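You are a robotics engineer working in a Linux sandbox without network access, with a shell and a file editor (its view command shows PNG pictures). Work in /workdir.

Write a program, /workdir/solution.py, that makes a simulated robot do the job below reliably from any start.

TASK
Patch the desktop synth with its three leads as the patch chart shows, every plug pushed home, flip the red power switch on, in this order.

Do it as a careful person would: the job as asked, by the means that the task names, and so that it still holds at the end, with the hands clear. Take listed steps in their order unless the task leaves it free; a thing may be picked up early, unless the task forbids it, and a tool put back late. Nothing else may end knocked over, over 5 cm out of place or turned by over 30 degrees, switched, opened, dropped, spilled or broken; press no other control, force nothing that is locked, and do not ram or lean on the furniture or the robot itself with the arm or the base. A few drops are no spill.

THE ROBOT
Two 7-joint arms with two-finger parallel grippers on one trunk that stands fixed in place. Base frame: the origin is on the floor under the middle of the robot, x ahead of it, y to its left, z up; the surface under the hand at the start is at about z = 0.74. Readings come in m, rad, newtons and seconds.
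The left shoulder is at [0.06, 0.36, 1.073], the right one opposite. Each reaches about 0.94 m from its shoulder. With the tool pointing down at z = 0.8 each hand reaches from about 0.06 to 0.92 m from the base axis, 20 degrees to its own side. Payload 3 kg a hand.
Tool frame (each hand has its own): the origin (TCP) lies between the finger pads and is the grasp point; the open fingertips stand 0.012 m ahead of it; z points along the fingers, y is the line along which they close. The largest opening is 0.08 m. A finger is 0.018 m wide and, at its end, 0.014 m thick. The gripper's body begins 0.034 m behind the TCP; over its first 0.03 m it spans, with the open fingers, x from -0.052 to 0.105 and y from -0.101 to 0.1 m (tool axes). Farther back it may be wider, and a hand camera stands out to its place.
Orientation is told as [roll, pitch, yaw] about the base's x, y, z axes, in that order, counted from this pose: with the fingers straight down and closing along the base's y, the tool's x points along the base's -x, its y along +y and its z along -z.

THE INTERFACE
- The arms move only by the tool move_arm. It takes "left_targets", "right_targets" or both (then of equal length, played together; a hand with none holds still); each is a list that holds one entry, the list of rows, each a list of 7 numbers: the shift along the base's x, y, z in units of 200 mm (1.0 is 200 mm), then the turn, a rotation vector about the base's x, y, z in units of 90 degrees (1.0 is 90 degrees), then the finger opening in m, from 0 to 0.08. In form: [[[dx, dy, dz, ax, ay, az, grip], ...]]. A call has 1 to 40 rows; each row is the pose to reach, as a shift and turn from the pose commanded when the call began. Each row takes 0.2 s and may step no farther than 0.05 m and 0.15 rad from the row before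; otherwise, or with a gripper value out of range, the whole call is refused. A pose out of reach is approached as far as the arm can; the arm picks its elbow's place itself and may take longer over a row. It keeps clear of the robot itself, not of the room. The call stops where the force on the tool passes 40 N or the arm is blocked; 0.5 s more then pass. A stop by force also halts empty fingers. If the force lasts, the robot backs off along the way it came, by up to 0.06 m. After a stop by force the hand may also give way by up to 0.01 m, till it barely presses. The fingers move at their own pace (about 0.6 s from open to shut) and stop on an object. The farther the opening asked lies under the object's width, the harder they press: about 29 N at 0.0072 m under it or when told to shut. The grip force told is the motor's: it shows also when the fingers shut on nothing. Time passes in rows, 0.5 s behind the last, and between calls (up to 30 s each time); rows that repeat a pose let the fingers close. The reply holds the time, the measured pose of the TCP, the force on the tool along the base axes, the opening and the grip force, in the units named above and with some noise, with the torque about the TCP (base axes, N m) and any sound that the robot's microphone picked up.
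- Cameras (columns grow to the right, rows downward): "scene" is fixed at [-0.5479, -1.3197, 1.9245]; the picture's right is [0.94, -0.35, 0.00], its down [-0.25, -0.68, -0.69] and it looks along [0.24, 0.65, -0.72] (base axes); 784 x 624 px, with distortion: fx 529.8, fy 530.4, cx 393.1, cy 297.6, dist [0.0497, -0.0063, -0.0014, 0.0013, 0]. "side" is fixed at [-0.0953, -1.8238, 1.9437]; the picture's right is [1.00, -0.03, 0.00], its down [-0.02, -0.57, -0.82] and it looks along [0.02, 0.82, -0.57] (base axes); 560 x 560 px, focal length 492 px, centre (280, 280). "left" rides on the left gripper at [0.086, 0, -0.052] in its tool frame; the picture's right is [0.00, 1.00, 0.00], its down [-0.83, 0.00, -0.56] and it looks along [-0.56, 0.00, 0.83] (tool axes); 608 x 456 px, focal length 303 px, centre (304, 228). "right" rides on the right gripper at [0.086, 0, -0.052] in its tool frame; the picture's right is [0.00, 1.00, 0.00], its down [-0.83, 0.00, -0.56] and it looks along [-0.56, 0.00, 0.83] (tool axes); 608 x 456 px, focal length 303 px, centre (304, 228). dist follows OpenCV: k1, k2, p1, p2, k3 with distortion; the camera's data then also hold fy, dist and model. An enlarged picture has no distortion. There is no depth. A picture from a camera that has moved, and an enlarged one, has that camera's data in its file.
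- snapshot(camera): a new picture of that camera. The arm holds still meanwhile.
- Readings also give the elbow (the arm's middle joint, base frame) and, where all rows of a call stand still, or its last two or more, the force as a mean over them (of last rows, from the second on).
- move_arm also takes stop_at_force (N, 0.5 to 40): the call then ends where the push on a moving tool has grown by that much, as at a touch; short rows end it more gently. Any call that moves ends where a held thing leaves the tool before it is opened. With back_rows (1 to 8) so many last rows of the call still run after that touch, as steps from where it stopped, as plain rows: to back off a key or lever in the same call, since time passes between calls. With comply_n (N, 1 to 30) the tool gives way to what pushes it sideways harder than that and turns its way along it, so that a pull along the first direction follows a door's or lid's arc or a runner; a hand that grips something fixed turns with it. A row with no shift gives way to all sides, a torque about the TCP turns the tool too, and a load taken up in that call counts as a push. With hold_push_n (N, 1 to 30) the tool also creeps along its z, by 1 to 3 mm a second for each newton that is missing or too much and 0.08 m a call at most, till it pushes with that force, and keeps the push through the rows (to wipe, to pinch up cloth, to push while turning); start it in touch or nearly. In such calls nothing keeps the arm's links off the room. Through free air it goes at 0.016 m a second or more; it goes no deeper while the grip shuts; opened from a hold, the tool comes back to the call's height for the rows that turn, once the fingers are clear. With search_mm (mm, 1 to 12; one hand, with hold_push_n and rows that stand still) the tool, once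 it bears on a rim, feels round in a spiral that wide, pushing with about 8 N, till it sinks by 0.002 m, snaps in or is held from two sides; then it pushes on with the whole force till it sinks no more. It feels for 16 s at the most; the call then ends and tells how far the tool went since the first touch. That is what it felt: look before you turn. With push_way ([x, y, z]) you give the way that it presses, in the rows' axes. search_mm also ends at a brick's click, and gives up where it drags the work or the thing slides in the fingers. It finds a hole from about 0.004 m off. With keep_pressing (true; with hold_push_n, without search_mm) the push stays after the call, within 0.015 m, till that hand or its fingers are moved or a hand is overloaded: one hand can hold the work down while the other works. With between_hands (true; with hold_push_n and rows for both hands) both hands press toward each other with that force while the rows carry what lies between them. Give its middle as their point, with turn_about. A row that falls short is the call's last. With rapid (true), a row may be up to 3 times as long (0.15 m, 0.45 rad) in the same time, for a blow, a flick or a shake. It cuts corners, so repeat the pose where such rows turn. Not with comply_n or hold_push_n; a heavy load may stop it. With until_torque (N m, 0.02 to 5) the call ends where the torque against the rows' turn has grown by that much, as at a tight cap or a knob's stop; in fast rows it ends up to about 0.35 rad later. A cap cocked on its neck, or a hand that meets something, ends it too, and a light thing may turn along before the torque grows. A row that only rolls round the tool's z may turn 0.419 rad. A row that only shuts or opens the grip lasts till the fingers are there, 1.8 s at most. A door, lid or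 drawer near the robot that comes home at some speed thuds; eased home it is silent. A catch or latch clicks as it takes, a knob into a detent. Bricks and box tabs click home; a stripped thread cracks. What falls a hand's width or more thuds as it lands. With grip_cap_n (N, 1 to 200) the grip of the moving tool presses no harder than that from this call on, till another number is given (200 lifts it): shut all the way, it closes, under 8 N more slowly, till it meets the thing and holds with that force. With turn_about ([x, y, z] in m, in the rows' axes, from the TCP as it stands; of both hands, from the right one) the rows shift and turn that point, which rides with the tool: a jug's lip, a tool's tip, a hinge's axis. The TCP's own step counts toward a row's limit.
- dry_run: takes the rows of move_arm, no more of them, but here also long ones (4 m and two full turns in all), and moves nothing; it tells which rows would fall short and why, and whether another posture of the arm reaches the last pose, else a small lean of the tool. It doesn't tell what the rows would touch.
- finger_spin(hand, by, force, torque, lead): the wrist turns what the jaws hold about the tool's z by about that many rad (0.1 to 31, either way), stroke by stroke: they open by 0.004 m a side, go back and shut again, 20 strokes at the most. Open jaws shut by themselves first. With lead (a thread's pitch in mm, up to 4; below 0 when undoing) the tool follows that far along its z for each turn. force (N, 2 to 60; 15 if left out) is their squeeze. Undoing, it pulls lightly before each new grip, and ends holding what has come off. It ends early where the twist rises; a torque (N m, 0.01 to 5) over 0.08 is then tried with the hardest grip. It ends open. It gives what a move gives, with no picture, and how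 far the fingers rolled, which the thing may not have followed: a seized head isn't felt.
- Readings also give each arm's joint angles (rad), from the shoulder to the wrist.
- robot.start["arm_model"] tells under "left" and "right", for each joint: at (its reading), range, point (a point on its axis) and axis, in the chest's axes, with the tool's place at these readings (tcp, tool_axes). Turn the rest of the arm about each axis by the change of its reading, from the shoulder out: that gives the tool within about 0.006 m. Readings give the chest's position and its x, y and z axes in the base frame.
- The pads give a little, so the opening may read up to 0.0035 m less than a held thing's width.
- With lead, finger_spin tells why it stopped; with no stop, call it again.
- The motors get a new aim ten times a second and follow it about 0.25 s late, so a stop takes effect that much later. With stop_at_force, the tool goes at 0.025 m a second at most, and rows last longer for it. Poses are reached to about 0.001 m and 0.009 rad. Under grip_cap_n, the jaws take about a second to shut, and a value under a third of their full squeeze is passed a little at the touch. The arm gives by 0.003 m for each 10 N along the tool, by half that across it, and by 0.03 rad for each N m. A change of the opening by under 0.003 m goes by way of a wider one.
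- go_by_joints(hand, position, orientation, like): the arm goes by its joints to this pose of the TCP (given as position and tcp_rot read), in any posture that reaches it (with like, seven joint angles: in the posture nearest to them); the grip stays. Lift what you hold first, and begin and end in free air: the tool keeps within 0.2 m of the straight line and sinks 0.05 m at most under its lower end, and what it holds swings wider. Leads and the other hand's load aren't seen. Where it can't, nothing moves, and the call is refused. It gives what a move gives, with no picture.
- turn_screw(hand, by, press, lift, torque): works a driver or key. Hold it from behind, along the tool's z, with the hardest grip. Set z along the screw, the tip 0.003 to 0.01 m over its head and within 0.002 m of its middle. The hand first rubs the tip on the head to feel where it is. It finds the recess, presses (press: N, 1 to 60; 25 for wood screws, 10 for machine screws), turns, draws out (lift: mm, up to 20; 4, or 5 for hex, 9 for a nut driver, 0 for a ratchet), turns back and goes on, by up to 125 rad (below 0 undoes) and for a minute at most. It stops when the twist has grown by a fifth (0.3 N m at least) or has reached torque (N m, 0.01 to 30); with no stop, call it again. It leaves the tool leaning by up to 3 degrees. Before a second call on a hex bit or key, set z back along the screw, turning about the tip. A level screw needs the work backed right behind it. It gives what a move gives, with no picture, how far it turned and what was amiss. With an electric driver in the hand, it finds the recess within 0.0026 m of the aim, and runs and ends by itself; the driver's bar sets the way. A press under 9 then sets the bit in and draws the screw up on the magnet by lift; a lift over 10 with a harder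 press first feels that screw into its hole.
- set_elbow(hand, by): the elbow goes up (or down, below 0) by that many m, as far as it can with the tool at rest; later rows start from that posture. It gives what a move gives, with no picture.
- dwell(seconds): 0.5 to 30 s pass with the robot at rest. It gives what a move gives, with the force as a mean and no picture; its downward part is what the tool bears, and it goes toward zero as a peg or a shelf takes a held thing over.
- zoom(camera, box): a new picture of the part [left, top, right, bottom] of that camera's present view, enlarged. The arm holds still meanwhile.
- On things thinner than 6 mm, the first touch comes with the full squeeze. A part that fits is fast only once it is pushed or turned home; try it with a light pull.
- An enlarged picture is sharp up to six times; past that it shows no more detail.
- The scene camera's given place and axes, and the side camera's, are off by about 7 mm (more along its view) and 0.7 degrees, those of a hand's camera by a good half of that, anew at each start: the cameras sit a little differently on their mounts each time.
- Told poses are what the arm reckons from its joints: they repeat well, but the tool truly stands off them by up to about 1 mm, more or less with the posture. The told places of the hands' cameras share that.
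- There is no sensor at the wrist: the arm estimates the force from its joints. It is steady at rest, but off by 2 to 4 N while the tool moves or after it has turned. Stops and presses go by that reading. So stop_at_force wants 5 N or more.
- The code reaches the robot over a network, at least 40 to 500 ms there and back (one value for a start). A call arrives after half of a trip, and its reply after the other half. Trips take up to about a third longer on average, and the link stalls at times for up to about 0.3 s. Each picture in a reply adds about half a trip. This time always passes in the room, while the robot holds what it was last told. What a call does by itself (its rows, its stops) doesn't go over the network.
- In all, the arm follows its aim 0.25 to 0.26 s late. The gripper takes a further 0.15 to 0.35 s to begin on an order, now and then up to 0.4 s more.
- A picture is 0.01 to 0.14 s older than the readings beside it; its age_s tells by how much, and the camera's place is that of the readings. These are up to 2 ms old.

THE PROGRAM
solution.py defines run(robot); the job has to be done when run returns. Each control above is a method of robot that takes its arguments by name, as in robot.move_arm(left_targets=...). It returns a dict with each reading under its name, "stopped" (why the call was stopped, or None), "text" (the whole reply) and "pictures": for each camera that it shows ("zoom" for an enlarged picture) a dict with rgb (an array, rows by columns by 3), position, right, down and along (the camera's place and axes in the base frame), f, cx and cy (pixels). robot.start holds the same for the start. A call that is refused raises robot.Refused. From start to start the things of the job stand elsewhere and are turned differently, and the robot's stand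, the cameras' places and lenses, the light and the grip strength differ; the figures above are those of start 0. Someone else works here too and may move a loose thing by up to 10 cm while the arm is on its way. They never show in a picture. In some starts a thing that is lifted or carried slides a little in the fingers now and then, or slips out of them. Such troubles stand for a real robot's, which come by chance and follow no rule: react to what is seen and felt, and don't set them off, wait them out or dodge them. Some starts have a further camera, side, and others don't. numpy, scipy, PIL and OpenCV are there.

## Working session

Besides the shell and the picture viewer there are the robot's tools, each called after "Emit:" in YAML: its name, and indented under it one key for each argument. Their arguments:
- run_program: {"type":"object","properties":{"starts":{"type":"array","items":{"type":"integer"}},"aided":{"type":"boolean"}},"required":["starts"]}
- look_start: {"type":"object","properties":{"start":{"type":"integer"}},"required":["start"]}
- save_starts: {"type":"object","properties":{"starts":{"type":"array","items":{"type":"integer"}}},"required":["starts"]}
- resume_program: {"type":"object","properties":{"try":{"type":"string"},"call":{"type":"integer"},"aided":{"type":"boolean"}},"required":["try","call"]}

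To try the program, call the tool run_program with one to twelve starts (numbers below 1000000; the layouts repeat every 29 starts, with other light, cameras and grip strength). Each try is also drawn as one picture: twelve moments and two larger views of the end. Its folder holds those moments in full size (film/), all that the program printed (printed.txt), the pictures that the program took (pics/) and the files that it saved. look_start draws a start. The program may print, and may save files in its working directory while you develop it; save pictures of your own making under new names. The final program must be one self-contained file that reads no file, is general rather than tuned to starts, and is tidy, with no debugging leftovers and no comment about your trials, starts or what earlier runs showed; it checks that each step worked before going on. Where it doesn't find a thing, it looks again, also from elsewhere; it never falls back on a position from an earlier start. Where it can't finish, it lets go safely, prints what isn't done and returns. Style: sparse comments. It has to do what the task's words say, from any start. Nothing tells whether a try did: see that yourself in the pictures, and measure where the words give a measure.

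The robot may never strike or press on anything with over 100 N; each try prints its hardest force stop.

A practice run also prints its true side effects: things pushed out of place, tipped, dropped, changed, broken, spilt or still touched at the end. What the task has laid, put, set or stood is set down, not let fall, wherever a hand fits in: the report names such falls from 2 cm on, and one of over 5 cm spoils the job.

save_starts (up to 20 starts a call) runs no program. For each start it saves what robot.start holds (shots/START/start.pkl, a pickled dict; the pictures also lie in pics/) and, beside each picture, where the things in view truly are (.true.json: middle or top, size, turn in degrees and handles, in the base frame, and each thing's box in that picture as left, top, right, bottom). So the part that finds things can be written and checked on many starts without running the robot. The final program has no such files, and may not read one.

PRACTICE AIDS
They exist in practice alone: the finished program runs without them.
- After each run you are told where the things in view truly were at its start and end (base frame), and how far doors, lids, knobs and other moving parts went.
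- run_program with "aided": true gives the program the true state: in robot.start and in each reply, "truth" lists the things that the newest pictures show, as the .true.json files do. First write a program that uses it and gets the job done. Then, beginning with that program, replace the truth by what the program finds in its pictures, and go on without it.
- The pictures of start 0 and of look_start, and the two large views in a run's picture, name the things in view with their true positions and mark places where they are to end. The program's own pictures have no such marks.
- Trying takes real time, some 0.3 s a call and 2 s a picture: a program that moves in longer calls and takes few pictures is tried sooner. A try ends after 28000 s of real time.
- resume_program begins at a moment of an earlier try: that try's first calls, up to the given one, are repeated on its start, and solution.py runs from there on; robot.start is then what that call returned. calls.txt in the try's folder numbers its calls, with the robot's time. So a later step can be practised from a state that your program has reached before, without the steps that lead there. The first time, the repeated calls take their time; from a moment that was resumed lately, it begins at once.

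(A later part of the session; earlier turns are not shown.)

Emit:
run_program:
  starts: [2001,2032,2063,2094,2126,2156,2187,2218,2251,2283,2315,2346]

```text
start 2001: the program ran to its end; ended at 692 s after 313 calls; force stops 0; side effects: none; picture: runs/053_start2001/film.png
truly, at the start (base frame, m): yellow synth lead middle [0.572, -0.215, 0.743]; yellow synth plug middle [0.688, -0.187, 0.747], turned -87.0 degrees; yellow synth plug middle [0.69, -0.229, 0.747], turned -87.0 degrees; green synth lead middle [0.546, -0.068, 0.743]; green synth plug middle [0.557, 0.05, 0.747], turned -16.0 degrees; green synth plug middle [0.598, 0.039, 0.747], turned -16.0 degrees; purple synth lead middle [0.606, 0.281, 0.743]; purple synth plug middle [0.721, 0.312, 0.747], turned -85.0 degrees; purple synth plug middle [0.725, 0.27, 0.747], turned -85.0 degrees; red power switch middle [0.72, -0.063, 0.856], turned to -14.0 degrees (shut -14.0, open 14.0); desktop synth tune knob middle [0.749, 0.154, 0.86], turned to -20.0 degrees (shut -140.0, open 140.0); desktop synth speed knob middle [0.748, 0.099, 0.86], turned to 40.0 degrees (shut -140.0, open 140.0); desktop synth volume knob middle [0.747, 0.044, 0.86], turned to -60.0 degrees (shut -140.0, open 140.0); thumb nut middle [0.656, -0.437, 0.892], turned -90.0 degrees; desktop synth cutoff knob middle [0.746, -0.008, 0.86], turned to 75.0 degrees (shut -140.0, open 140.0); desktop synth middle [0.741, 0.044, 0.797], turned -91.0 degrees
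truly, at the end (base frame, m): yellow synth lead middle [0.576, 0.061, 0.775]; yellow synth plug middle [0.672, -0.012, 0.814], turned -91.0 degrees; yellow synth plug middle [0.675, 0.14, 0.774], turned -90.0 degrees; green synth lead middle [0.562, 0.019, 0.774]; green synth plug middle [0.673, 0.08, 0.774], turned -91.0 degrees; green synth plug middle [0.671, -0.047, 0.814], turned -91.0 degrees; purple synth lead middle [0.572, -0.009, 0.773]; purple synth plug middle [0.67, -0.078, 0.774], turned -92.0 degrees; purple synth plug middle [0.672, 0.05, 0.814], turned -90.0 degrees; red power switch middle [0.721, -0.063, 0.856], turned to 13.9 degrees (shut -14.0, open 14.0); thumb nut middle [0.656, -0.437, 0.892], turned -90.0 degrees; desktop synth tune knob middle [0.749, 0.154, 0.86], turned to -20.0 degrees (shut -140.0, open 140.0); desktop synth speed knob middle [0.748, 0.099, 0.86], turned to 40.0 degrees (shut -140.0, open 140.0); desktop synth volume knob middle [0.747, 0.044, 0.86], turned to -60.0 degrees (shut -140.0, open 140.0); valve guard middle [0.656, -0.505, 0.859], turned -90.0 degrees; valve middle [0.656, -0.479, 0.828], turned -90.0 degrees
truly, parts that move: red power switch turns from -14 (shut) to 14 (open) degrees: -14 at the start, -14 to 14 on the way, 13.9 at the end; desktop synth tune knob turns from -140 (shut) to 140 (open) degrees: -20 at the start, -20 to -20 on the way, -20 at the end; desktop synth speed knob turns from -140 (shut) to 140 (open) degrees: 40 at the start, 40 to 40 on the way, 40 at the end; desktop synth volume knob turns from -140 (shut) to 140 (open) degrees: -60 at the start, -60 to -60 on the way, -60 at the end; desktop synth cutoff knob turns from -140 (shut) to 140 (open) degrees: 75 at the start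, 75 to 75 on the way, 75 at the end

start 2032: the program ran to its end; ended at 650 s after 296 calls; force stops 0; side effects: none; picture: runs/053_start2032/film.png
truly, at the start (base frame, m): yellow synth lead middle [0.562, -0.313, 0.743]; yellow synth plug middle [0.668, -0.259, 0.747], turned -73.0 degrees; yellow synth plug middle [0.68, -0.299, 0.747], turned -73.0 degrees; green synth lead middle [0.524, -0.218, 0.743]; green synth plug middle [0.526, -0.099, 0.747], turned -11.0 degrees; green synth plug middle [0.567, -0.107, 0.747], turned -11.0 degrees; purple synth lead middle [0.64, 0.256, 0.743]; purple synth plug middle [0.744, 0.197, 0.747], turned -130.0 degrees; purple synth plug middle [0.717, 0.165, 0.747], turned -130.0 degrees; red power switch middle [0.779, -0.183, 0.856], turned to -14.0 degrees (shut -14.0, open 14.0); desktop synth tune knob middle [0.804, 0.035, 0.86], turned to -20.0 degrees (shut -140.0, open 140.0); desktop synth speed knob middle [0.804, -0.02, 0.86], turned to 40.0 degrees (shut -140.0, open 140.0); desktop synth volume knob middle [0.804, -0.075, 0.86], turned to -60.0 degrees (shut -140.0, open 140.0); desktop synth cutoff knob middle [0.803, -0.127, 0.86], turned to 75.0 degrees (shut -140.0, open 140.0); thumb nut middle [0.656, -0.537, 0.892], turned -90.0 degrees; desktop synth middle [0.798, -0.075, 0.797], turned -90.0 degrees
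truly, at the end (base frame, m): yellow synth lead middle [0.633, -0.061, 0.775]; yellow synth plug middle [0.729, -0.132, 0.814], turned -90.0 degrees; yellow synth plug middle [0.73, 0.02, 0.774], turned -90.0 degrees; green synth lead middle [0.618, -0.102, 0.775]; green synth plug middle [0.728, -0.04, 0.774], turned -90.0 degrees; green synth plug middle [0.729, -0.167, 0.814], turned -90.0 degrees; purple synth lead middle [0.63, -0.129, 0.773]; purple synth plug middle [0.729, -0.198, 0.774], turned -91.0 degrees; purple synth plug middle [0.73, -0.07, 0.814], turned -90.0 degrees; red power switch middle [0.78, -0.183, 0.856], turned to 14.0 degrees (shut -14.0, open 14.0); desktop synth cutoff knob middle [0.803, -0.127, 0.86], turned to 75.0 degrees (shut -140.0, open 140.0); desktop synth volume knob middle [0.804, -0.075, 0.86], turned to -60.0 degrees (shut -140.0, open 140.0); thumb nut middle [0.656, -0.537, 0.892], turned -90.0 degrees; desktop synth tune knob middle [0.804, 0.035, 0.86], turned to -20.0 degrees (shut -140.0, open 140.0); desktop synth speed knob middle [0.804, -0.02, 0.86], turned to 40.0 degrees (shut -140.0, open 140.0); desktop synth middle [0.798, -0.075, 0.797], turned -90.0 degrees
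truly, parts that move: red power switch turns from -14 (shut) to 14 (open) degrees: -14 at the start, -14 to 14 on the way, 14 at the end; desktop synth tune knob turns from -140 (shut) to 140 (open) degrees: -20 at the start, -20 to -20 on the way, -20 at the end; desktop synth speed knob turns from -140 (shut) to 140 (open) degrees: 40 at the start, 40 to 40 on the way, 40 at the end; desktop synth volume knob turns from -140 (shut) to 140 (open) degrees: -60 at the start, -60 to -60 on the way, -60 at the end; desktop synth cutoff knob turns from -140 (shut) to 140 (open) degrees: 75 at the start, 75 to 75 on the way, 75 at the end

start 2063: the program ran to its end; ended at 844 s after 371 calls; force stops 0; side effects: none; picture: runs/053_start2063/film.png
truly, at the start (base frame, m): yellow synth lead middle [0.672, -0.184, 0.743]; yellow synth plug middle [0.789, -0.163, 0.747], turned -90.0 degrees; yellow synth plug middle [0.789, -0.205, 0.747], turned -90.0 degrees; green synth lead middle [0.642, -0.074, 0.743]; green synth plug middle [0.591, 0.033, 0.747], turned 16.0 degrees; green synth plug middle [0.631, 0.044, 0.747], turned 16.0 degrees; purple synth lead middle [0.619, 0.297, 0.743]; purple synth plug middle [0.733, 0.264, 0.747], turned -116.0 degrees; purple synth plug middle [0.714, 0.226, 0.747], turned -116.0 degrees; red power switch middle [0.74, -0.083, 0.856], turned to -14.0 degrees (shut -14.0, open 14.0); thumb nut middle [0.656, -0.437, 0.892], turned -90.0 degrees; valve guard middle [0.656, -0.505, 0.859], turned -90.0 degrees; desktop synth tune knob middle [0.775, 0.134, 0.86], turned to -20.0 degrees (shut -140.0, open 140.0); valve middle [0.656, -0.479, 0.828], turned -90.0 degrees; desktop synth speed knob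 middle [0.773, 0.079, 0.86], turned to 40.0 degrees (shut -140.0, open 140.0); thumb nut middle [0.656, -0.573, 0.892], turned -90.0 degrees
truly, at the end (base frame, m): yellow synth lead middle [0.6, 0.044, 0.775]; yellow synth plug middle [0.693, -0.031, 0.814], turned -92.0 degrees; yellow synth plug middle [0.7, 0.121, 0.774], turned -92.0 degrees; green synth lead middle [0.585, 0.003, 0.776]; green synth plug middle [0.698, 0.062, 0.774], turned -92.0 degrees; green synth plug middle [0.693, -0.066, 0.814], turned -92.0 degrees; purple synth lead middle [0.594, -0.025, 0.773]; purple synth plug middle [0.691, -0.097, 0.774], turned -93.0 degrees; purple synth plug middle [0.696, 0.032, 0.814], turned -92.0 degrees; red power switch middle [0.743, -0.083, 0.856], turned to 14.0 degrees (shut -14.0, open 14.0); thumb nut middle [0.656, -0.437, 0.892], turned -90.0 degrees; desktop synth tune knob middle [0.775, 0.133, 0.86], turned to -20.0 degrees (shut -140.0, open 140.0); desktop synth speed knob middle [0.773, 0.079, 0.86], turned to 40.0 degrees (shut -140.0, open 140.0); valve guard middle [0.656, -0.505, 0.859], turned -90.0 degrees; valve middle [0.656, -0.479, 0.828], turned -90.0 degrees; desktop synth cutoff knob middle [0.768, -0.028, 0.86], turned to 75.0 degrees (shut -140.0, open 140.0)
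truly, parts that move: red power switch turns from -14 (shut) to 14 (open) degrees: -14 at the start, -14 to 14 on the way, 14 at the end; desktop synth tune knob turns from -140 (shut) to 140 (open) degrees: -20 at the start, -20 to -20 on the way, -20 at the end; desktop synth speed knob turns from -140 (shut) to 140 (open) degrees: 40 at the start, 40 to 40 on the way, 40 at the end; desktop synth cutoff knob turns from -140 (shut) to 140 (open) degrees: 75 at the start, 75 to 75 on the way, 75 at the end; desktop synth volume knob turns from -140 (shut) to 140 (open) degrees: -60 at the start, -60 to -60 on the way, -60 at the end; preamp gain knob turns from -140 (shut) to 140 (open) degrees: -140 at the start, -140 to -140 on the way, -140 at the end

start 2094: the program ran to its end; ended at 709 s after 322 calls; force stops 0; side effects: none; picture: runs/053_start2094/film.png
truly, at the start (base frame, m): yellow synth lead middle [0.6, -0.224, 0.743]; yellow synth plug middle [0.719, -0.228, 0.747], turned -102.0 degrees; yellow synth plug middle [0.71, -0.269, 0.747], turned -102.0 degrees; green synth lead middle [0.614, -0.098, 0.743]; green synth plug middle [0.585, 0.018, 0.747], turned 4.0 degrees; green synth plug middle [0.627, 0.02, 0.747], turned 4.0 degrees; purple synth lead middle [0.678, 0.249, 0.743]; purple synth plug middle [0.796, 0.262, 0.747], turned -94.0 degrees; purple synth plug middle [0.793, 0.22, 0.747], turned -94.0 degrees; red power switch middle [0.732, -0.111, 0.856], turned to -14.0 degrees (shut -14.0, open 14.0); thumb nut middle [0.656, -0.487, 0.892], turned -90.0 degrees; desktop synth tune knob middle [0.814, 0.092, 0.86], turned to -20.0 degrees (shut -140.0, open 140.0); desktop synth speed knob middle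 [0.8, 0.039, 0.86], turned to 40.0 degrees (shut -140.0, open 140.0)
truly, at the end (base frame, m): yellow synth lead middle [0.624, 0.045, 0.775]; yellow synth plug middle [0.697, -0.049, 0.814], turned -106.0 degrees; yellow synth plug middle [0.739, 0.097, 0.774], turned -105.0 degrees; green synth lead middle [0.597, 0.006, 0.776]; green synth plug middle [0.722, 0.04, 0.774], turned -105.0 degrees; green synth plug middle [0.689, -0.084, 0.814], turned -105.0 degrees; purple synth lead middle [0.605, -0.016, 0.772]; purple synth plug middle [0.68, -0.113, 0.774], turned -106.0 degrees; purple synth plug middle [0.714, 0.011, 0.814], turned -105.0 degrees; red power switch middle [0.733, -0.111, 0.856], turned to 13.8 degrees (shut -14.0, open 14.0); thumb nut middle [0.656, -0.487, 0.892], turned -90.0 degrees; desktop synth cutoff knob middle [0.771, -0.064, 0.86], turned to 75.0 degrees (shut -140.0, open 140.0); desktop synth tune knob middle [0.814, 0.092, 0.86], turned to -20.0 degrees (shut -140.0, open 140.0); desktop synth speed knob middle [0.8, 0.039, 0.86], turned to 40.0 degrees (shut -140.0, open 140.0); desktop synth volume knob middle [0.785, -0.014, 0.86], turned to -60.0 degrees (shut -140.0, open 140.0); scrap tray middle [0.67, -0.375, 0.754], turned -88.0 degrees
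truly, parts that move: red power switch turns from -14 (shut) to 14 (open) degrees: -14 at the start, -14 to 14 on the way, 13.8 at the end; desktop synth tune knob turns from -140 (shut) to 140 (open) degrees: -20 at the start, -20 to -20 on the way, -20 at the end; desktop synth speed knob turns from -140 (shut) to 140 (open) degrees: 40 at the start, 40 to 40 on the way, 40 at the end; desktop synth cutoff knob turns from -140 (shut) to 140 (open) degrees: 75 at the start, 75 to 75 on the way, 75 at the end; desktop synth volume knob turns from -140 (shut) to 140 (open) degrees: -60 at the start, -60 to -60 on the way, -60 at the end

start 2126: the program ran to its end; ended at 861 s after 366 calls; force stops 0; side effects: none; picture: runs/053_start2126/film.png
truly, at the start (base frame, m): yellow synth lead middle [0.654, -0.315, 0.743]; yellow synth plug middle [0.742, -0.272, 0.747], turned -49.0 degrees; yellow synth plug middle [0.77, -0.303, 0.747], turned -49.0 degrees; green synth lead middle [0.66, -0.159, 0.743]; green synth plug middle [0.588, -0.064, 0.747], turned 27.0 degrees; green synth plug middle [0.625, -0.045, 0.747], turned 27.0 degrees; purple synth lead middle [0.617, 0.219, 0.743]; purple synth plug middle [0.73, 0.255, 0.747], turned -83.0 degrees; purple synth plug middle [0.735, 0.213, 0.747], turned -83.0 degrees; red power switch middle [0.724, -0.122, 0.857], turned to -14.0 degrees (shut -14.0, open 14.0); thumb nut middle [0.606, -0.487, 0.892], turned -90.0 degrees; valve guard middle [0.606, -0.555, 0.859], turned -90.0 degrees; valve middle [0.606, -0.529, 0.828], turned -90.0 degrees; thumb nut middle [0.606, -0.623, 0.892], turned -90.0 degrees; desktop synth tune knob middle [0.784, 0.089, 0.86], turned to -20.0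 degrees (shut -140.0, open 140.0); desktop synth speed knob middle [0.775, 0.035, 0.86], turned to 40.0 degrees (shut -140.0, open 140.0)
truly, at the end (base frame, m): yellow synth lead middle [0.602, 0.025, 0.795]; yellow synth plug middle [0.685, -0.065, 0.814], turned -99.0 degrees; yellow synth plug middle [0.709, 0.085, 0.774], turned -98.0 degrees; green synth lead middle [0.579, -0.02, 0.777]; green synth plug middle [0.7, 0.026, 0.774], turned -99.0 degrees; green synth plug middle [0.679, -0.1, 0.814], turned -99.0 degrees; purple synth lead middle [0.593, -0.041, 0.772]; purple synth plug middle [0.675, -0.13, 0.774], turned -100.0 degrees; purple synth plug middle [0.695, -0.004, 0.814], turned -98.0 degrees; red power switch middle [0.727, -0.123, 0.856], turned to 13.9 degrees (shut -14.0, open 14.0); thumb nut middle [0.606, -0.487, 0.892], turned -90.0 degrees; desktop synth cutoff knob middle [0.759, -0.071, 0.86], turned to 75.0 degrees (shut -140.0, open 140.0); desktop synth tune knob middle [0.785, 0.089, 0.86], turned to -20.0 degrees (shut -140.0, open 140.0); scrap tray middle [0.621, -0.381, 0.754], turned -92.0 degrees; desktop synth volume knob middle [0.768, -0.02, 0.86], turned to -60.0 degrees (shut -140.0, open 140.0); desktop synth speed knob middle [0.776, 0.034, 0.86], turned to 40.0 degrees (shut -140.0, open 140.0)
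truly, parts that move: red power switch turns from -14 (shut) to 14 (open) degrees: -14 at the start, -14 to 13.9 on the way, 13.9 at the end; desktop synth tune knob turns from -140 (shut) to 140 (open) degrees: -20 at the start, -20 to -20 on the way, -20 at the end; desktop synth speed knob turns from -140 (shut) to 140 (open) degrees: 40 at the start, 40 to 40 on the way, 40 at the end; desktop synth cutoff knob turns from -140 (shut) to 140 (open) degrees: 75 at the start, 75 to 75 on the way, 75 at the end; desktop synth volume knob turns from -140 (shut) to 140 (open) degrees: -60 at the start, -60 to -60 on the way, -60 at the end

start 2156: the program ran to its end; ended at 806 s after 361 calls; force stops 0; side effects: none; picture: runs/053_start2156/film.png
truly, at the start (base frame, m): yellow synth lead middle [0.592, -0.181, 0.743]; yellow synth plug middle [0.711, -0.171, 0.747], turned -96.0 degrees; yellow synth plug middle [0.707, -0.213, 0.747], turned -95.0 degrees; green synth lead middle [0.643, -0.002, 0.743]; green synth plug middle [0.654, 0.116, 0.747], turned -16.0 degrees; green synth plug middle [0.695, 0.105, 0.747], turned -16.0 degrees; purple synth lead middle [0.564, 0.301, 0.743]; purple synth plug middle [0.681, 0.282, 0.747], turned -109.0 degrees; purple synth plug middle [0.667, 0.243, 0.747], turned -109.0 degrees; red power switch middle [0.824, -0.088, 0.856], turned to -14.0 degrees (shut -14.0, open 14.0); thumb nut middle [0.656, -0.437, 0.892], turned -90.0 degrees; valve guard middle [0.656, -0.505, 0.859], turned -90.0 degrees; valve middle [0.656, -0.479, 0.828], turned -90.0 degrees; thumb nut middle [0.656, -0.573, 0.892], turned -90.0 degrees; desktop synth tune knob middle [0.832, 0.131, 0.86], turned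 to -20.0 degrees (shut -140.0, open 140.0); desktop synth speed knob middle [0.836, 0.076, 0.86], turned to 40.0 degrees (shut -140.0, open 140.0)
truly, at the end (base frame, m): yellow synth lead middle [0.668, 0.022, 0.776]; yellow synth plug middle [0.771, -0.042, 0.814], turned -86.0 degrees; yellow synth plug middle [0.759, 0.11, 0.774], turned -85.0 degrees; green synth lead middle [0.658, -0.022, 0.775]; green synth plug middle [0.764, 0.05, 0.774], turned -85.0 degrees; green synth plug middle [0.774, -0.077, 0.814], turned -86.0 degrees; purple synth lead middle [0.671, -0.048, 0.774]; purple synth plug middle [0.775, -0.108, 0.774], turned -86.0 degrees; purple synth plug middle [0.766, 0.02, 0.814], turned -85.0 degrees; red power switch middle [0.825, -0.088, 0.856], turned to 13.7 degrees (shut -14.0, open 14.0); thumb nut middle [0.656, -0.437, 0.892], turned -90.0 degrees; desktop synth tune knob middle [0.832, 0.131, 0.86], turned to -20.0 degrees (shut -140.0, open 140.0); valve guard middle [0.656, -0.505, 0.859], turned -90.0 degrees; valve middle [0.656, -0.479, 0.828], turned -90.0 degrees; scrap tray middle [0.67, -0.327, 0.754], turned -87.0 degrees; desktop synth speed knob middle [0.836, 0.076, 0.86], turned to 40.0 degrees (shut -140.0, open 140.0)
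truly, parts that move: red power switch turns from -14 (shut) to 14 (open) degrees: -14 at the start, -14 to 14 on the way, 13.7 at the end; desktop synth tune knob turns from -140 (shut) to 140 (open) degrees: -20 at the start, -20 to -20 on the way, -20 at the end; desktop synth speed knob turns from -140 (shut) to 140 (open) degrees: 40 at the start, 40 to 40 on the way, 40 at the end; desktop synth volume knob turns from -140 (shut) to 140 (open) degrees: -60 at the start, -60 to -60 on the way, -60 at the end; desktop synth cutoff knob turns from -140 (shut) to 140 (open) degrees: 75 at the start, 75 to 75 on the way, 75 at the end

start 2187: the program ran to its end; ended at 803 s after 353 calls; force stops 0; side effects: none; picture: runs/053_start2187/film.png
truly, at the start (base frame, m): yellow synth lead middle [0.608, -0.234, 0.743]; yellow synth plug middle [0.721, -0.196, 0.747], turned -82.0 degrees; yellow synth plug middle [0.727, -0.237, 0.747], turned -82.0 degrees; green synth lead middle [0.63, 0.003, 0.743]; green synth plug middle [0.607, 0.119, 0.747], turned 1.0 degrees; green synth plug middle [0.649, 0.12, 0.747], turned 1.0 degrees; purple synth lead middle [0.759, 0.303, 0.743]; purple synth plug middle [0.877, 0.291, 0.747], turned -106.0 degrees; purple synth plug middle [0.866, 0.251, 0.747], turned -106.0 degrees; red power switch middle [0.809, -0.06, 0.856], turned to -14.0 degrees (shut -14.0, open 14.0); thumb nut middle [0.656, -0.437, 0.892], turned -90.0 degrees; valve guard middle [0.656, -0.505, 0.859], turned -90.0 degrees; valve middle [0.656, -0.479, 0.828], turned -90.0 degrees; thumb nut middle [0.656, -0.573, 0.892], turned -90.0 degrees; scrap tray middle [0.67, -0.325, 0.754], turned -88.0 degrees; milky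 valve middle [0.656, -0.531, 0.828], turned -90.0 degrees
truly, at the end (base frame, m): yellow synth lead middle [0.673, 0.074, 0.775]; yellow synth plug middle [0.763, -0.006, 0.814], turned -95.0 degrees; yellow synth plug middle [0.777, 0.146, 0.774], turned -94.0 degrees; green synth lead middle [0.656, 0.034, 0.776]; green synth plug middle [0.772, 0.086, 0.774], turned -95.0 degrees; green synth plug middle [0.76, -0.041, 0.814], turned -95.0 degrees; purple synth lead middle [0.665, 0.005, 0.773]; purple synth plug middle [0.758, -0.072, 0.774], turned -96.0 degrees; purple synth plug middle [0.769, 0.056, 0.814], turned -94.0 degrees; red power switch middle [0.81, -0.06, 0.856], turned to 13.9 degrees (shut -14.0, open 14.0); thumb nut middle [0.656, -0.437, 0.892], turned -90.0 degrees; valve guard middle [0.656, -0.505, 0.859], turned -90.0 degrees; desktop synth tune knob middle [0.853, 0.155, 0.86], turned to -20.0 degrees (shut -140.0, open 140.0); valve middle [0.656, -0.479, 0.828], turned -90.0 degrees; scrap tray middle [0.67, -0.325, 0.754], turned -88.0 degrees; desktop synth speed knob middle [0.848, 0.1, 0.86], turned to 40.0 degrees (shut -140.0, open 140.0)
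truly, parts that move: red power switch turns from -14 (shut) to 14 (open) degrees: -14 at the start, -14 to 14 on the way, 13.9 at the end; desktop synth tune knob turns from -140 (shut) to 140 (open) degrees: -20 at the start, -20 to -20 on the way, -20 at the end; desktop synth speed knob turns from -140 (shut) to 140 (open) degrees: 40 at the start, 40 to 40 on the way, 40 at the end; desktop synth volume knob turns from -140 (shut) to 140 (open) degrees: -60 at the start, -60 to -60 on the way, -60 at the end; desktop synth cutoff knob turns from -140 (shut) to 140 (open) degrees: 75 at the start, 75 to 75 on the way, 75 at the end; preamp gain knob turns from -140 (shut) to 140 (open) degrees: -140 at the start, -140 to -140 on the way, -140 at the end

start 2218: the program ran to its end; ended at 696 s after 285 calls; force stops 0; side effects: none; picture: runs/053_start2218/film.png
truly, at the start (base frame, m): yellow synth lead middle [0.556, -0.191, 0.743]; yellow synth plug middle [0.674, -0.206, 0.747], turned -108.0 degrees; yellow synth plug middle [0.661, -0.246, 0.747], turned -108.0 degrees; green synth lead middle [0.615, -0.138, 0.747]; green synth plug middle [0.584, -0.029, 0.747], turned 15.0 degrees; green synth plug middle [0.624, -0.019, 0.747], turned 15.0 degrees; purple synth lead middle [0.505, 0.145, 0.743]; purple synth plug middle [0.621, 0.174, 0.747], turned -86.0 degrees; purple synth plug middle [0.624, 0.132, 0.747], turned -86.0 degrees; red power switch middle [0.753, -0.112, 0.856], turned to -14.0 degrees (shut -14.0, open 14.0); thumb nut middle [0.606, -0.487, 0.892], turned -90.0 degrees; valve guard middle [0.606, -0.555, 0.859], turned -90.0 degrees; valve middle [0.606, -0.529, 0.828], turned -90.0 degrees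; scrap tray middle [0.62, -0.375, 0.754], turned -88.0 degrees; thumb nut middle [0.606, -0.623, 0.892], turned -90.0 degrees; desktop synth cutoff knob middle [0.782, -0.058, 0.86], turned to 75.0 degrees (shut -140.0, open 140.0)
truly, at the end (base frame, m): yellow synth lead middle [0.613, 0.022, 0.776]; yellow synth plug middle [0.707, -0.058, 0.814], turned -94.0 degrees; yellow synth plug middle [0.718, 0.094, 0.774], turned -93.0 degrees; green synth lead middle [0.601, -0.016, 0.775]; green synth plug middle [0.714, 0.034, 0.774], turned -94.0 degrees; green synth plug middle [0.705, -0.093, 0.814], turned -94.0 degrees; purple synth lead middle [0.609, -0.049, 0.775]; purple synth plug middle [0.703, -0.124, 0.774], turned -95.0 degrees; purple synth plug middle [0.711, 0.004, 0.814], turned -93.0 degrees; red power switch middle [0.754, -0.112, 0.856], turned to 14.0 degrees (shut -14.0, open 14.0); thumb nut middle [0.606, -0.487, 0.892], turned -90.0 degrees; desktop synth tune knob middle [0.793, 0.104, 0.86], turned to -20.0 degrees (shut -140.0, open 140.0); desktop synth cutoff knob middle [0.782, -0.058, 0.86], turned to 75.0 degrees (shut -140.0, open 140.0); scrap tray middle [0.62, -0.375, 0.754], turned -88.0 degrees; desktop synth speed knob middle [0.789, 0.049, 0.86], turned to 40.0 degrees (shut -140.0, open 140.0); valve guard middle [0.606, -0.555, 0.859], turned -90.0 degrees
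truly, parts that move: red power switch turns from -14 (shut) to 14 (open) degrees: -14 at the start, -14 to 14 on the way, 14 at the end; desktop synth cutoff knob turns from -140 (shut) to 140 (open) degrees: 75 at the start, 75 to 75 on the way, 75 at the end; desktop synth tune knob turns from -140 (shut) to 140 (open) degrees: -20 at the start, -20 to -20 on the way, -20 at the end; desktop synth speed knob turns from -140 (shut) to 140 (open) degrees: 40 at the start, 40 to 40 on the way, 40 at the end; desktop synth volume knob turns from -140 (shut) to 140 (open) degrees: -60 at the start, -60 to -60 on the way, -60 at the end

start 2251: the program ran to its end; ended at 623 s after 282 calls; force stops 0; side effects: none; picture: runs/053_start2251/film.png
truly, at the start (base frame, m): yellow synth lead middle [0.556, -0.114, 0.743]; yellow synth plug middle [0.674, -0.125, 0.747], turned -105.0 degrees; yellow synth plug middle [0.663, -0.165, 0.747], turned -106.0 degrees; green synth lead middle [0.565, -0.036, 0.745]; green synth plug middle [0.61, 0.075, 0.747], turned -32.0 degrees; green synth plug middle [0.645, 0.051, 0.747], turned -32.0 degrees; purple synth lead middle [0.547, 0.241, 0.743]; purple synth plug middle [0.666, 0.241, 0.747], turned -100.0 degrees; purple synth plug middle [0.659, 0.2, 0.747], turned -100.0 degrees; red power switch middle [0.782, -0.122, 0.856], turned to -14.0 degrees (shut -14.0, open 14.0); thumb nut middle [0.606, -0.487, 0.892], turned -90.0 degrees; valve guard middle [0.606, -0.555, 0.859], turned -90.0 degrees; valve middle [0.606, -0.529, 0.828], turned -90.0 degrees; thumb nut middle [0.606, -0.623, 0.892], turned -90.0 degrees; milky valve middle [0.606, -0.581, 0.828], turned -90.0 degrees
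truly, at the end (base frame, m): yellow synth lead middle [0.638, 0.004, 0.775]; yellow synth plug middle [0.734, -0.071, 0.814], turned -91.0 degrees; yellow synth plug middle [0.738, 0.082, 0.774], turned -91.0 degrees; green synth lead middle [0.625, -0.038, 0.773]; green synth plug middle [0.737, 0.022, 0.774], turned -91.0 degrees; green synth plug middle [0.733, -0.106, 0.814], turned -91.0 degrees; purple synth lead middle [0.635, -0.064, 0.773]; purple synth plug middle [0.731, -0.136, 0.774], turned -92.0 degrees; purple synth plug middle [0.736, -0.008, 0.814], turned -91.0 degrees; red power switch middle [0.784, -0.122, 0.856], turned to 14.0 degrees (shut -14.0, open 14.0); thumb nut middle [0.606, -0.487, 0.892], turned -90.0 degrees; desktop synth tune knob middle [0.812, 0.096, 0.86], turned to -20.0 degrees (shut -140.0, open 140.0); desktop synth cutoff knob middle [0.808, -0.066, 0.86], turned to 75.0 degrees (shut -140.0, open 140.0); scrap tray middle [0.62, -0.375, 0.754], turned -88.0 degrees; desktop synth speed knob middle [0.811, 0.041, 0.86], turned to 40.0 degrees (shut -140.0, open 140.0); valve guard middle [0.606, -0.555, 0.859], turned -90.0 degrees
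truly, parts that move: red power switch turns from -14 (shut) to 14 (open) degrees: -14 at the start, -14 to 14 on the way, 14 at the end; desktop synth tune knob turns from -140 (shut) to 140 (open) degrees: -20 at the start, -20 to -20 on the way, -20 at the end; desktop synth cutoff knob turns from -140 (shut) to 140 (open) degrees: 75 at the start, 75 to 75 on the way, 75 at the end; desktop synth speed knob turns from -140 (shut) to 140 (open) degrees: 40 at the start, 40 to 40 on the way, 40 at the end; desktop synth volume knob turns from -140 (shut) to 140 (open) degrees: -60 at the start, -60 to -60 on the way, -60 at the end

start 2283: the program ran to its end; ended at 712 s after 310 calls; force stops 0; side effects: none; picture: runs/053_start2283/film.png
truly, at the start (base frame, m): yellow synth lead middle [0.699, -0.225, 0.743]; yellow synth plug middle [0.817, -0.215, 0.747], turned -95.0 degrees; yellow synth plug middle [0.814, -0.257, 0.747], turned -95.0 degrees; green synth lead middle [0.566, -0.034, 0.743]; green synth plug middle [0.521, 0.076, 0.747], turned 12.0 degrees; green synth plug middle [0.562, 0.085, 0.747], turned 12.0 degrees; purple synth lead middle [0.559, 0.254, 0.743]; purple synth plug middle [0.677, 0.235, 0.747], turned -109.0 degrees; purple synth plug middle [0.663, 0.196, 0.747], turned -109.0 degrees; red power switch middle [0.675, -0.146, 0.856], turned to -14.0 degrees (shut -14.0, open 14.0); desktop synth tune knob middle [0.703, 0.072, 0.86], turned to -20.0 degrees (shut -140.0, open 140.0); desktop synth speed knob middle [0.702, 0.017, 0.86], turned to 40.0 degrees (shut -140.0, open 140.0); desktop synth cutoff knob middle [0.701, -0.09, 0.86], turned to 75.0 degrees (shut -140.0, open 140.0);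 desktop synth volume knob middle [0.702, -0.038, 0.86], turned to -60.0 degrees (shut -140.0, open 140.0); thumb nut middle [0.606, -0.487, 0.892], turned -90.0 degrees
truly, at the end (base frame, m): yellow synth lead middle [0.531, -0.021, 0.775]; yellow synth plug middle [0.626, -0.095, 0.814], turned -92.0 degrees; yellow synth plug middle [0.629, 0.058, 0.774], turned -90.0 degrees; green synth lead middle [0.516, -0.064, 0.774]; green synth plug middle [0.627, -0.002, 0.774], turned -91.0 degrees; green synth plug middle [0.626, -0.13, 0.814], turned -91.0 degrees; purple synth lead middle [0.527, -0.091, 0.773]; purple synth plug middle [0.625, -0.161, 0.774], turned -92.0 degrees; purple synth plug middle [0.628, -0.032, 0.814], turned -90.0 degrees; red power switch middle [0.676, -0.146, 0.856], turned to 13.8 degrees (shut -14.0, open 14.0); thumb nut middle [0.606, -0.487, 0.892], turned -90.0 degrees; desktop synth cutoff knob middle [0.701, -0.09, 0.86], turned to 75.0 degrees (shut -140.0, open 140.0); desktop synth tune knob middle [0.703, 0.072, 0.86], turned to -20.0 degrees (shut -140.0, open 140.0); desktop synth volume knob middle [0.702, -0.038, 0.86], turned to -60.0 degrees (shut -140.0, open 140.0); desktop synth speed knob middle [0.702, 0.017, 0.86], turned to 40.0 degrees (shut -140.0, open 140.0); scrap tray middle [0.62, -0.375, 0.754], turned -88.0 degrees
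truly, parts that move: red power switch turns from -14 (shut) to 14 (open) degrees: -14 at the start, -14 to 14 on the way, 13.8 at the end; desktop synth tune knob turns from -140 (shut) to 140 (open) degrees: -20 at the start, -20 to -20 on the way, -20 at the end; desktop synth speed knob turns from -140 (shut) to 140 (open) degrees: 40 at the start, 40 to 40 on the way, 40 at the end; desktop synth cutoff knob turns from -140 (shut) to 140 (open) degrees: 75 at the start, 75 to 75 on the way, 75 at the end; desktop synth volume knob turns from -140 (shut) to 140 (open) degrees: -60 at the start, -60 to -60 on the way, -60 at the end; preamp gain knob turns from -140 (shut) to 140 (open) degrees: -140 at the start, -140 to -140 on the way, -140 at the end

start 2315: the program ran to its end; ended at 783 s after 347 calls; force stops 0; side effects: none; picture: runs/053_start2315/film.png
truly, at the start (base frame, m): yellow synth lead middle [0.703, -0.125, 0.743]; yellow synth plug middle [0.821, -0.132, 0.747], turned -104.0 degrees; yellow synth plug middle [0.811, -0.173, 0.747], turned -104.0 degrees; green synth lead middle [0.568, 0.008, 0.743]; green synth plug middle [0.495, 0.102, 0.747], turned 28.0 degrees; green synth plug middle [0.532, 0.122, 0.747], turned 28.0 degrees; purple synth lead middle [0.662, 0.298, 0.743]; purple synth plug middle [0.78, 0.316, 0.747], turned -91.0 degrees; purple synth plug middle [0.779, 0.274, 0.747], turned -91.0 degrees; red power switch middle [0.733, -0.029, 0.856], turned to -14.0 degrees (shut -14.0, open 14.0); thumb nut middle [0.606, -0.387, 0.892], turned -90.0 degrees; valve guard middle [0.606, -0.455, 0.859], turned -90.0 degrees; valve middle [0.606, -0.429, 0.828], turned -90.0 degrees; thumb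 nut middle [0.606, -0.523, 0.892], turned -90.0 degrees; scrap tray middle [0.62, -0.275, 0.754], turned -88.0 degrees; milky valve middle [0.606, -0.481, 0.828], turned -90.0 degrees
truly, at the end (base frame, m): yellow synth lead middle [0.597, 0.108, 0.776]; yellow synth plug middle [0.688, 0.026, 0.814], turned -96.0 degrees; yellow synth plug middle [0.703, 0.178, 0.774], turned -95.0 degrees; green synth lead middle [0.58, 0.065, 0.776]; green synth plug middle [0.697, 0.118, 0.774], turned -95.0 degrees; green synth plug middle [0.684, -0.009, 0.814], turned -96.0 degrees; purple synth lead middle [0.589, 0.037, 0.774]; purple synth plug middle [0.682, -0.04, 0.774], turned -96.0 degrees; purple synth plug middle [0.694, 0.088, 0.814], turned -95.0 degrees; red power switch middle [0.734, -0.029, 0.856], turned to 14.0 degrees (shut -14.0, open 14.0); thumb nut middle [0.606, -0.387, 0.892], turned -90.0 degrees; valve guard middle [0.606, -0.455, 0.859], turned -90.0 degrees; valve middle [0.606, -0.429, 0.828], turned -90.0 degrees; desktop synth tune knob middle [0.778, 0.186, 0.86], turned to -20.0 degrees (shut -140.0, open 140.0); desktop synth speed knob middle [0.773, 0.131, 0.86], turned to 40.0 degrees (shut -140.0, open 140.0); thumb nut middle [0.606, -0.523, 0.892], turned -90.0 degrees
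truly, parts that move: red power switch turns from -14 (shut) to 14 (open) degrees: -14 at the start, -14 to 14 on the way, 14 at the end; desktop synth tune knob turns from -140 (shut) to 140 (open) degrees: -20 at the start, -20 to -20 on the way, -20 at the end; desktop synth speed knob turns from -140 (shut) to 140 (open) degrees: 40 at the start, 40 to 40 on the way, 40 at the end; desktop synth volume knob turns from -140 (shut) to 140 (open) degrees: -60 at the start, -60 to -60 on the way, -60 at the end; desktop synth cutoff knob turns from -140 (shut) to 140 (open) degrees: 75 at the start, 75 to 75 on the way, 75 at the end; preamp gain knob turns from -140 (shut) to 140 (open) degrees: -140 at the start, -140 to -140 on the way, -140 at the end

start 2346: the program ran to its end; ended at 862 s after 339 calls; force stops 0; side effects: none; picture: runs/053_start2346/film.png
truly, at the start (base frame, m): yellow synth lead middle [0.563, -0.304, 0.743]; yellow synth plug middle [0.665, -0.244, 0.747], turned -67.0 degrees; yellow synth plug middle [0.681, -0.282, 0.747], turned -67.0 degrees; green synth lead middle [0.447, -0.126, 0.743]; green synth plug middle [0.499, -0.02, 0.747], turned -36.0 degrees; green synth plug middle [0.533, -0.045, 0.747], turned -36.0 degrees; purple synth lead middle [0.581, 0.245, 0.743]; purple synth plug middle [0.693, 0.204, 0.747], turned -120.0 degrees; purple synth plug middle [0.672, 0.168, 0.747], turned -120.0 degrees; red power switch middle [0.715, -0.144, 0.856], turned to -14.0 degrees (shut -14.0, open 14.0); desktop synth tune knob middle [0.702, 0.075, 0.86], turned to -20.0 degrees (shut -140.0, open 140.0); desktop synth speed knob middle [0.711, 0.021, 0.86], turned to 40.0 degrees (shut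 -140.0, open 140.0); desktop synth volume knob middle [0.721, -0.033, 0.86], turned to -60.0 degrees (shut -140.0, open 140.0); thumb nut middle [0.606, -0.487, 0.892], turned -90.0 degrees; desktop synth cutoff knob middle [0.729, -0.084, 0.86], turned to 75.0 degrees (shut -140.0, open 140.0); desktop synth middle [0.715, -0.034, 0.797], turned -80.0 degrees
truly, at the end (base frame, m): yellow synth lead middle [0.548, -0.049, 0.778]; yellow synth plug middle [0.657, -0.103, 0.814], turned -80.0 degrees; yellow synth plug middle [0.63, 0.047, 0.774], turned -79.0 degrees; green synth lead middle [0.543, -0.094, 0.777]; green synth plug middle [0.642, -0.011, 0.774], turned -80.0 degrees; green synth plug middle [0.663, -0.137, 0.814], turned -80.0 degrees; purple synth lead middle [0.558, -0.119, 0.774]; purple synth plug middle [0.669, -0.168, 0.774], turned -81.0 degrees; purple synth plug middle [0.647, -0.041, 0.814], turned -80.0 degrees; red power switch middle [0.716, -0.143, 0.856], turned to 13.9 degrees (shut -14.0, open 14.0); thumb nut middle [0.606, -0.487, 0.892], turned -90.0 degrees; desktop synth tune knob middle [0.702, 0.075, 0.86], turned to -20.0 degrees (shut -140.0, open 140.0); desktop synth cutoff knob middle [0.729, -0.084, 0.86], turned to 75.0 degrees (shut -140.0, open 140.0); desktop synth speed knob middle [0.711, 0.021, 0.86], turned to 40.0 degrees (shut -140.0, open 140.0); desktop synth volume knob middle [0.721, -0.033, 0.86], turned to -60.0 degrees (shut -140.0, open 140.0); scrap tray middle [0.623, -0.377, 0.754], turned -87.0 degrees
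truly, parts that move: red power switch turns from -14 (shut) to 14 (open) degrees: -14 at the start, -14 to 13.9 on the way, 13.9 at the end; desktop synth tune knob turns from -140 (shut) to 140 (open) degrees: -20 at the start, -20 to -20 on the way, -20 at the end; desktop synth speed knob turns from -140 (shut) to 140 (open) degrees: 40 at the start, 40 to 40 on the way, 40 at the end; desktop synth volume knob turns from -140 (shut) to 140 (open) degrees: -60 at the start, -60 to -60 on the way, -60 at the end; desktop synth cutoff knob turns from -140 (shut) to 140 (open) degrees: 75 at the start, 75 to 75 on the way, 75 at the end
```

```bash
cd /workdir && cat runs/053_start*/printed.txt | wc -c; cmp solution.py dev/final_053.py && cmp solution.py runs/053_start2346/solution.py && echo same; python - <<'E'
import glob,cv2,numpy as np,json
tiles=[]
for r in sorted(glob.glob('runs/053_start*')):
    z=sorted(glob.glob(r+'/pics/*_zoom.png'))
    def ld(f): return cv2.imread(f)[::-1,::-1]
    c=[f for f in z[:-2] if json.load(open(f[:-3]+'json'))['position'][2]<1.05]
    a=cv2.resize(ld(c[-1]),(400,300),interpolation=cv2.INTER_AREA)
    a[-90:,-120:]=cv2.resize(ld(z[-1]),(120,90),interpolation=cv2.INTER_AREA)
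    cv2.putText(a,r[-4:],(3,16),0,0.6,(0,255,255),2); tiles.append(a)
cv2.imwrite('v/a.png',np.vstack([np.hstack(tiles[i:i+4]) for i in (0,4,8)]))
E
```

```text
0
same
```

View /workdir/v/a.png

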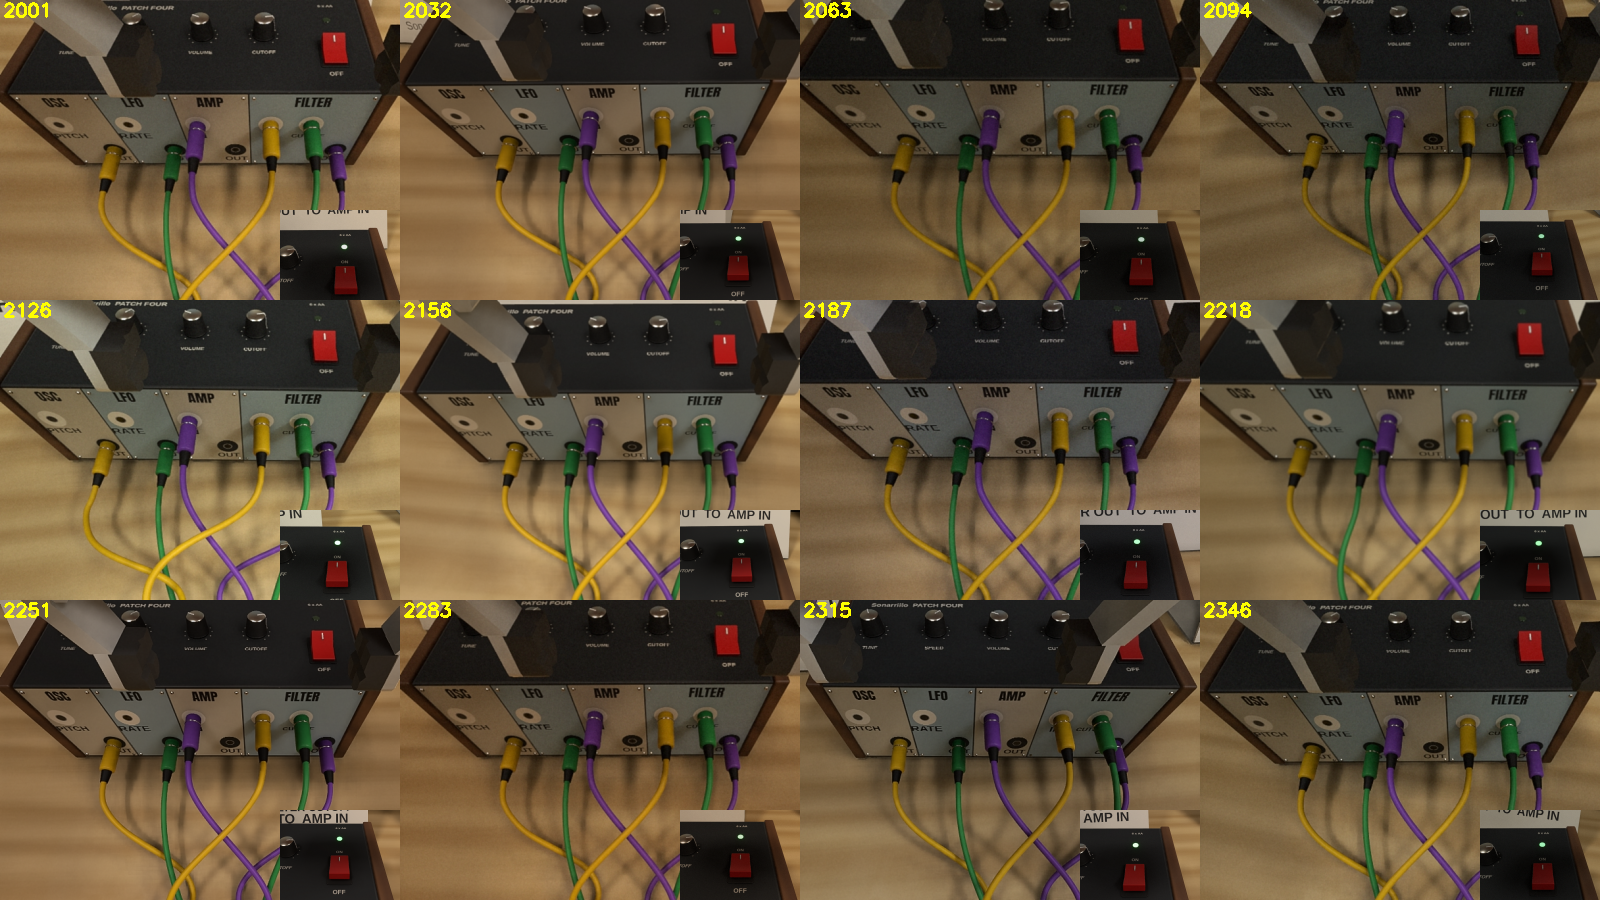

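View /workdir/runs/053_start2126/film.png

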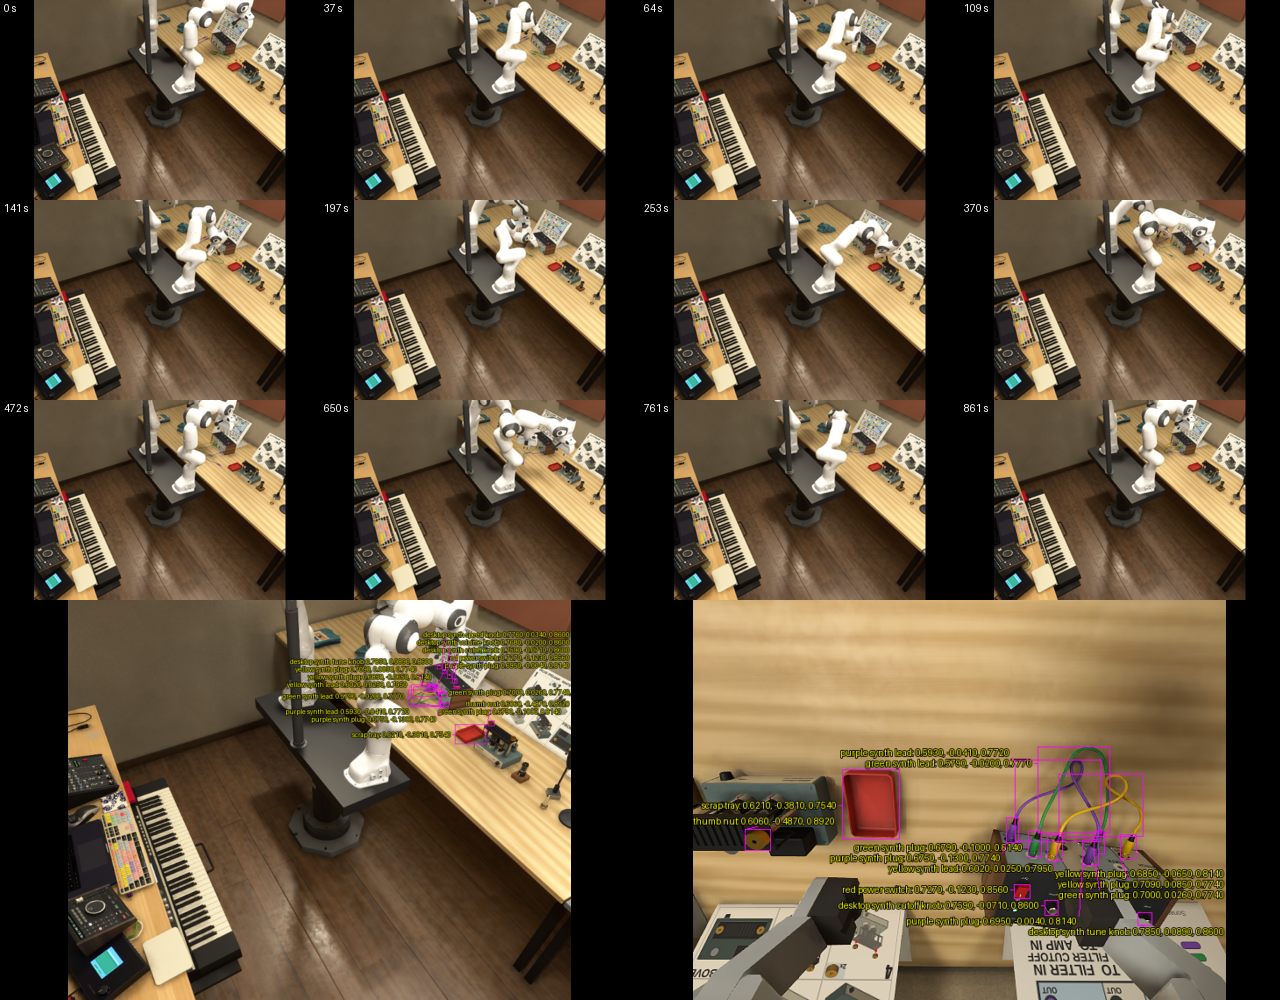

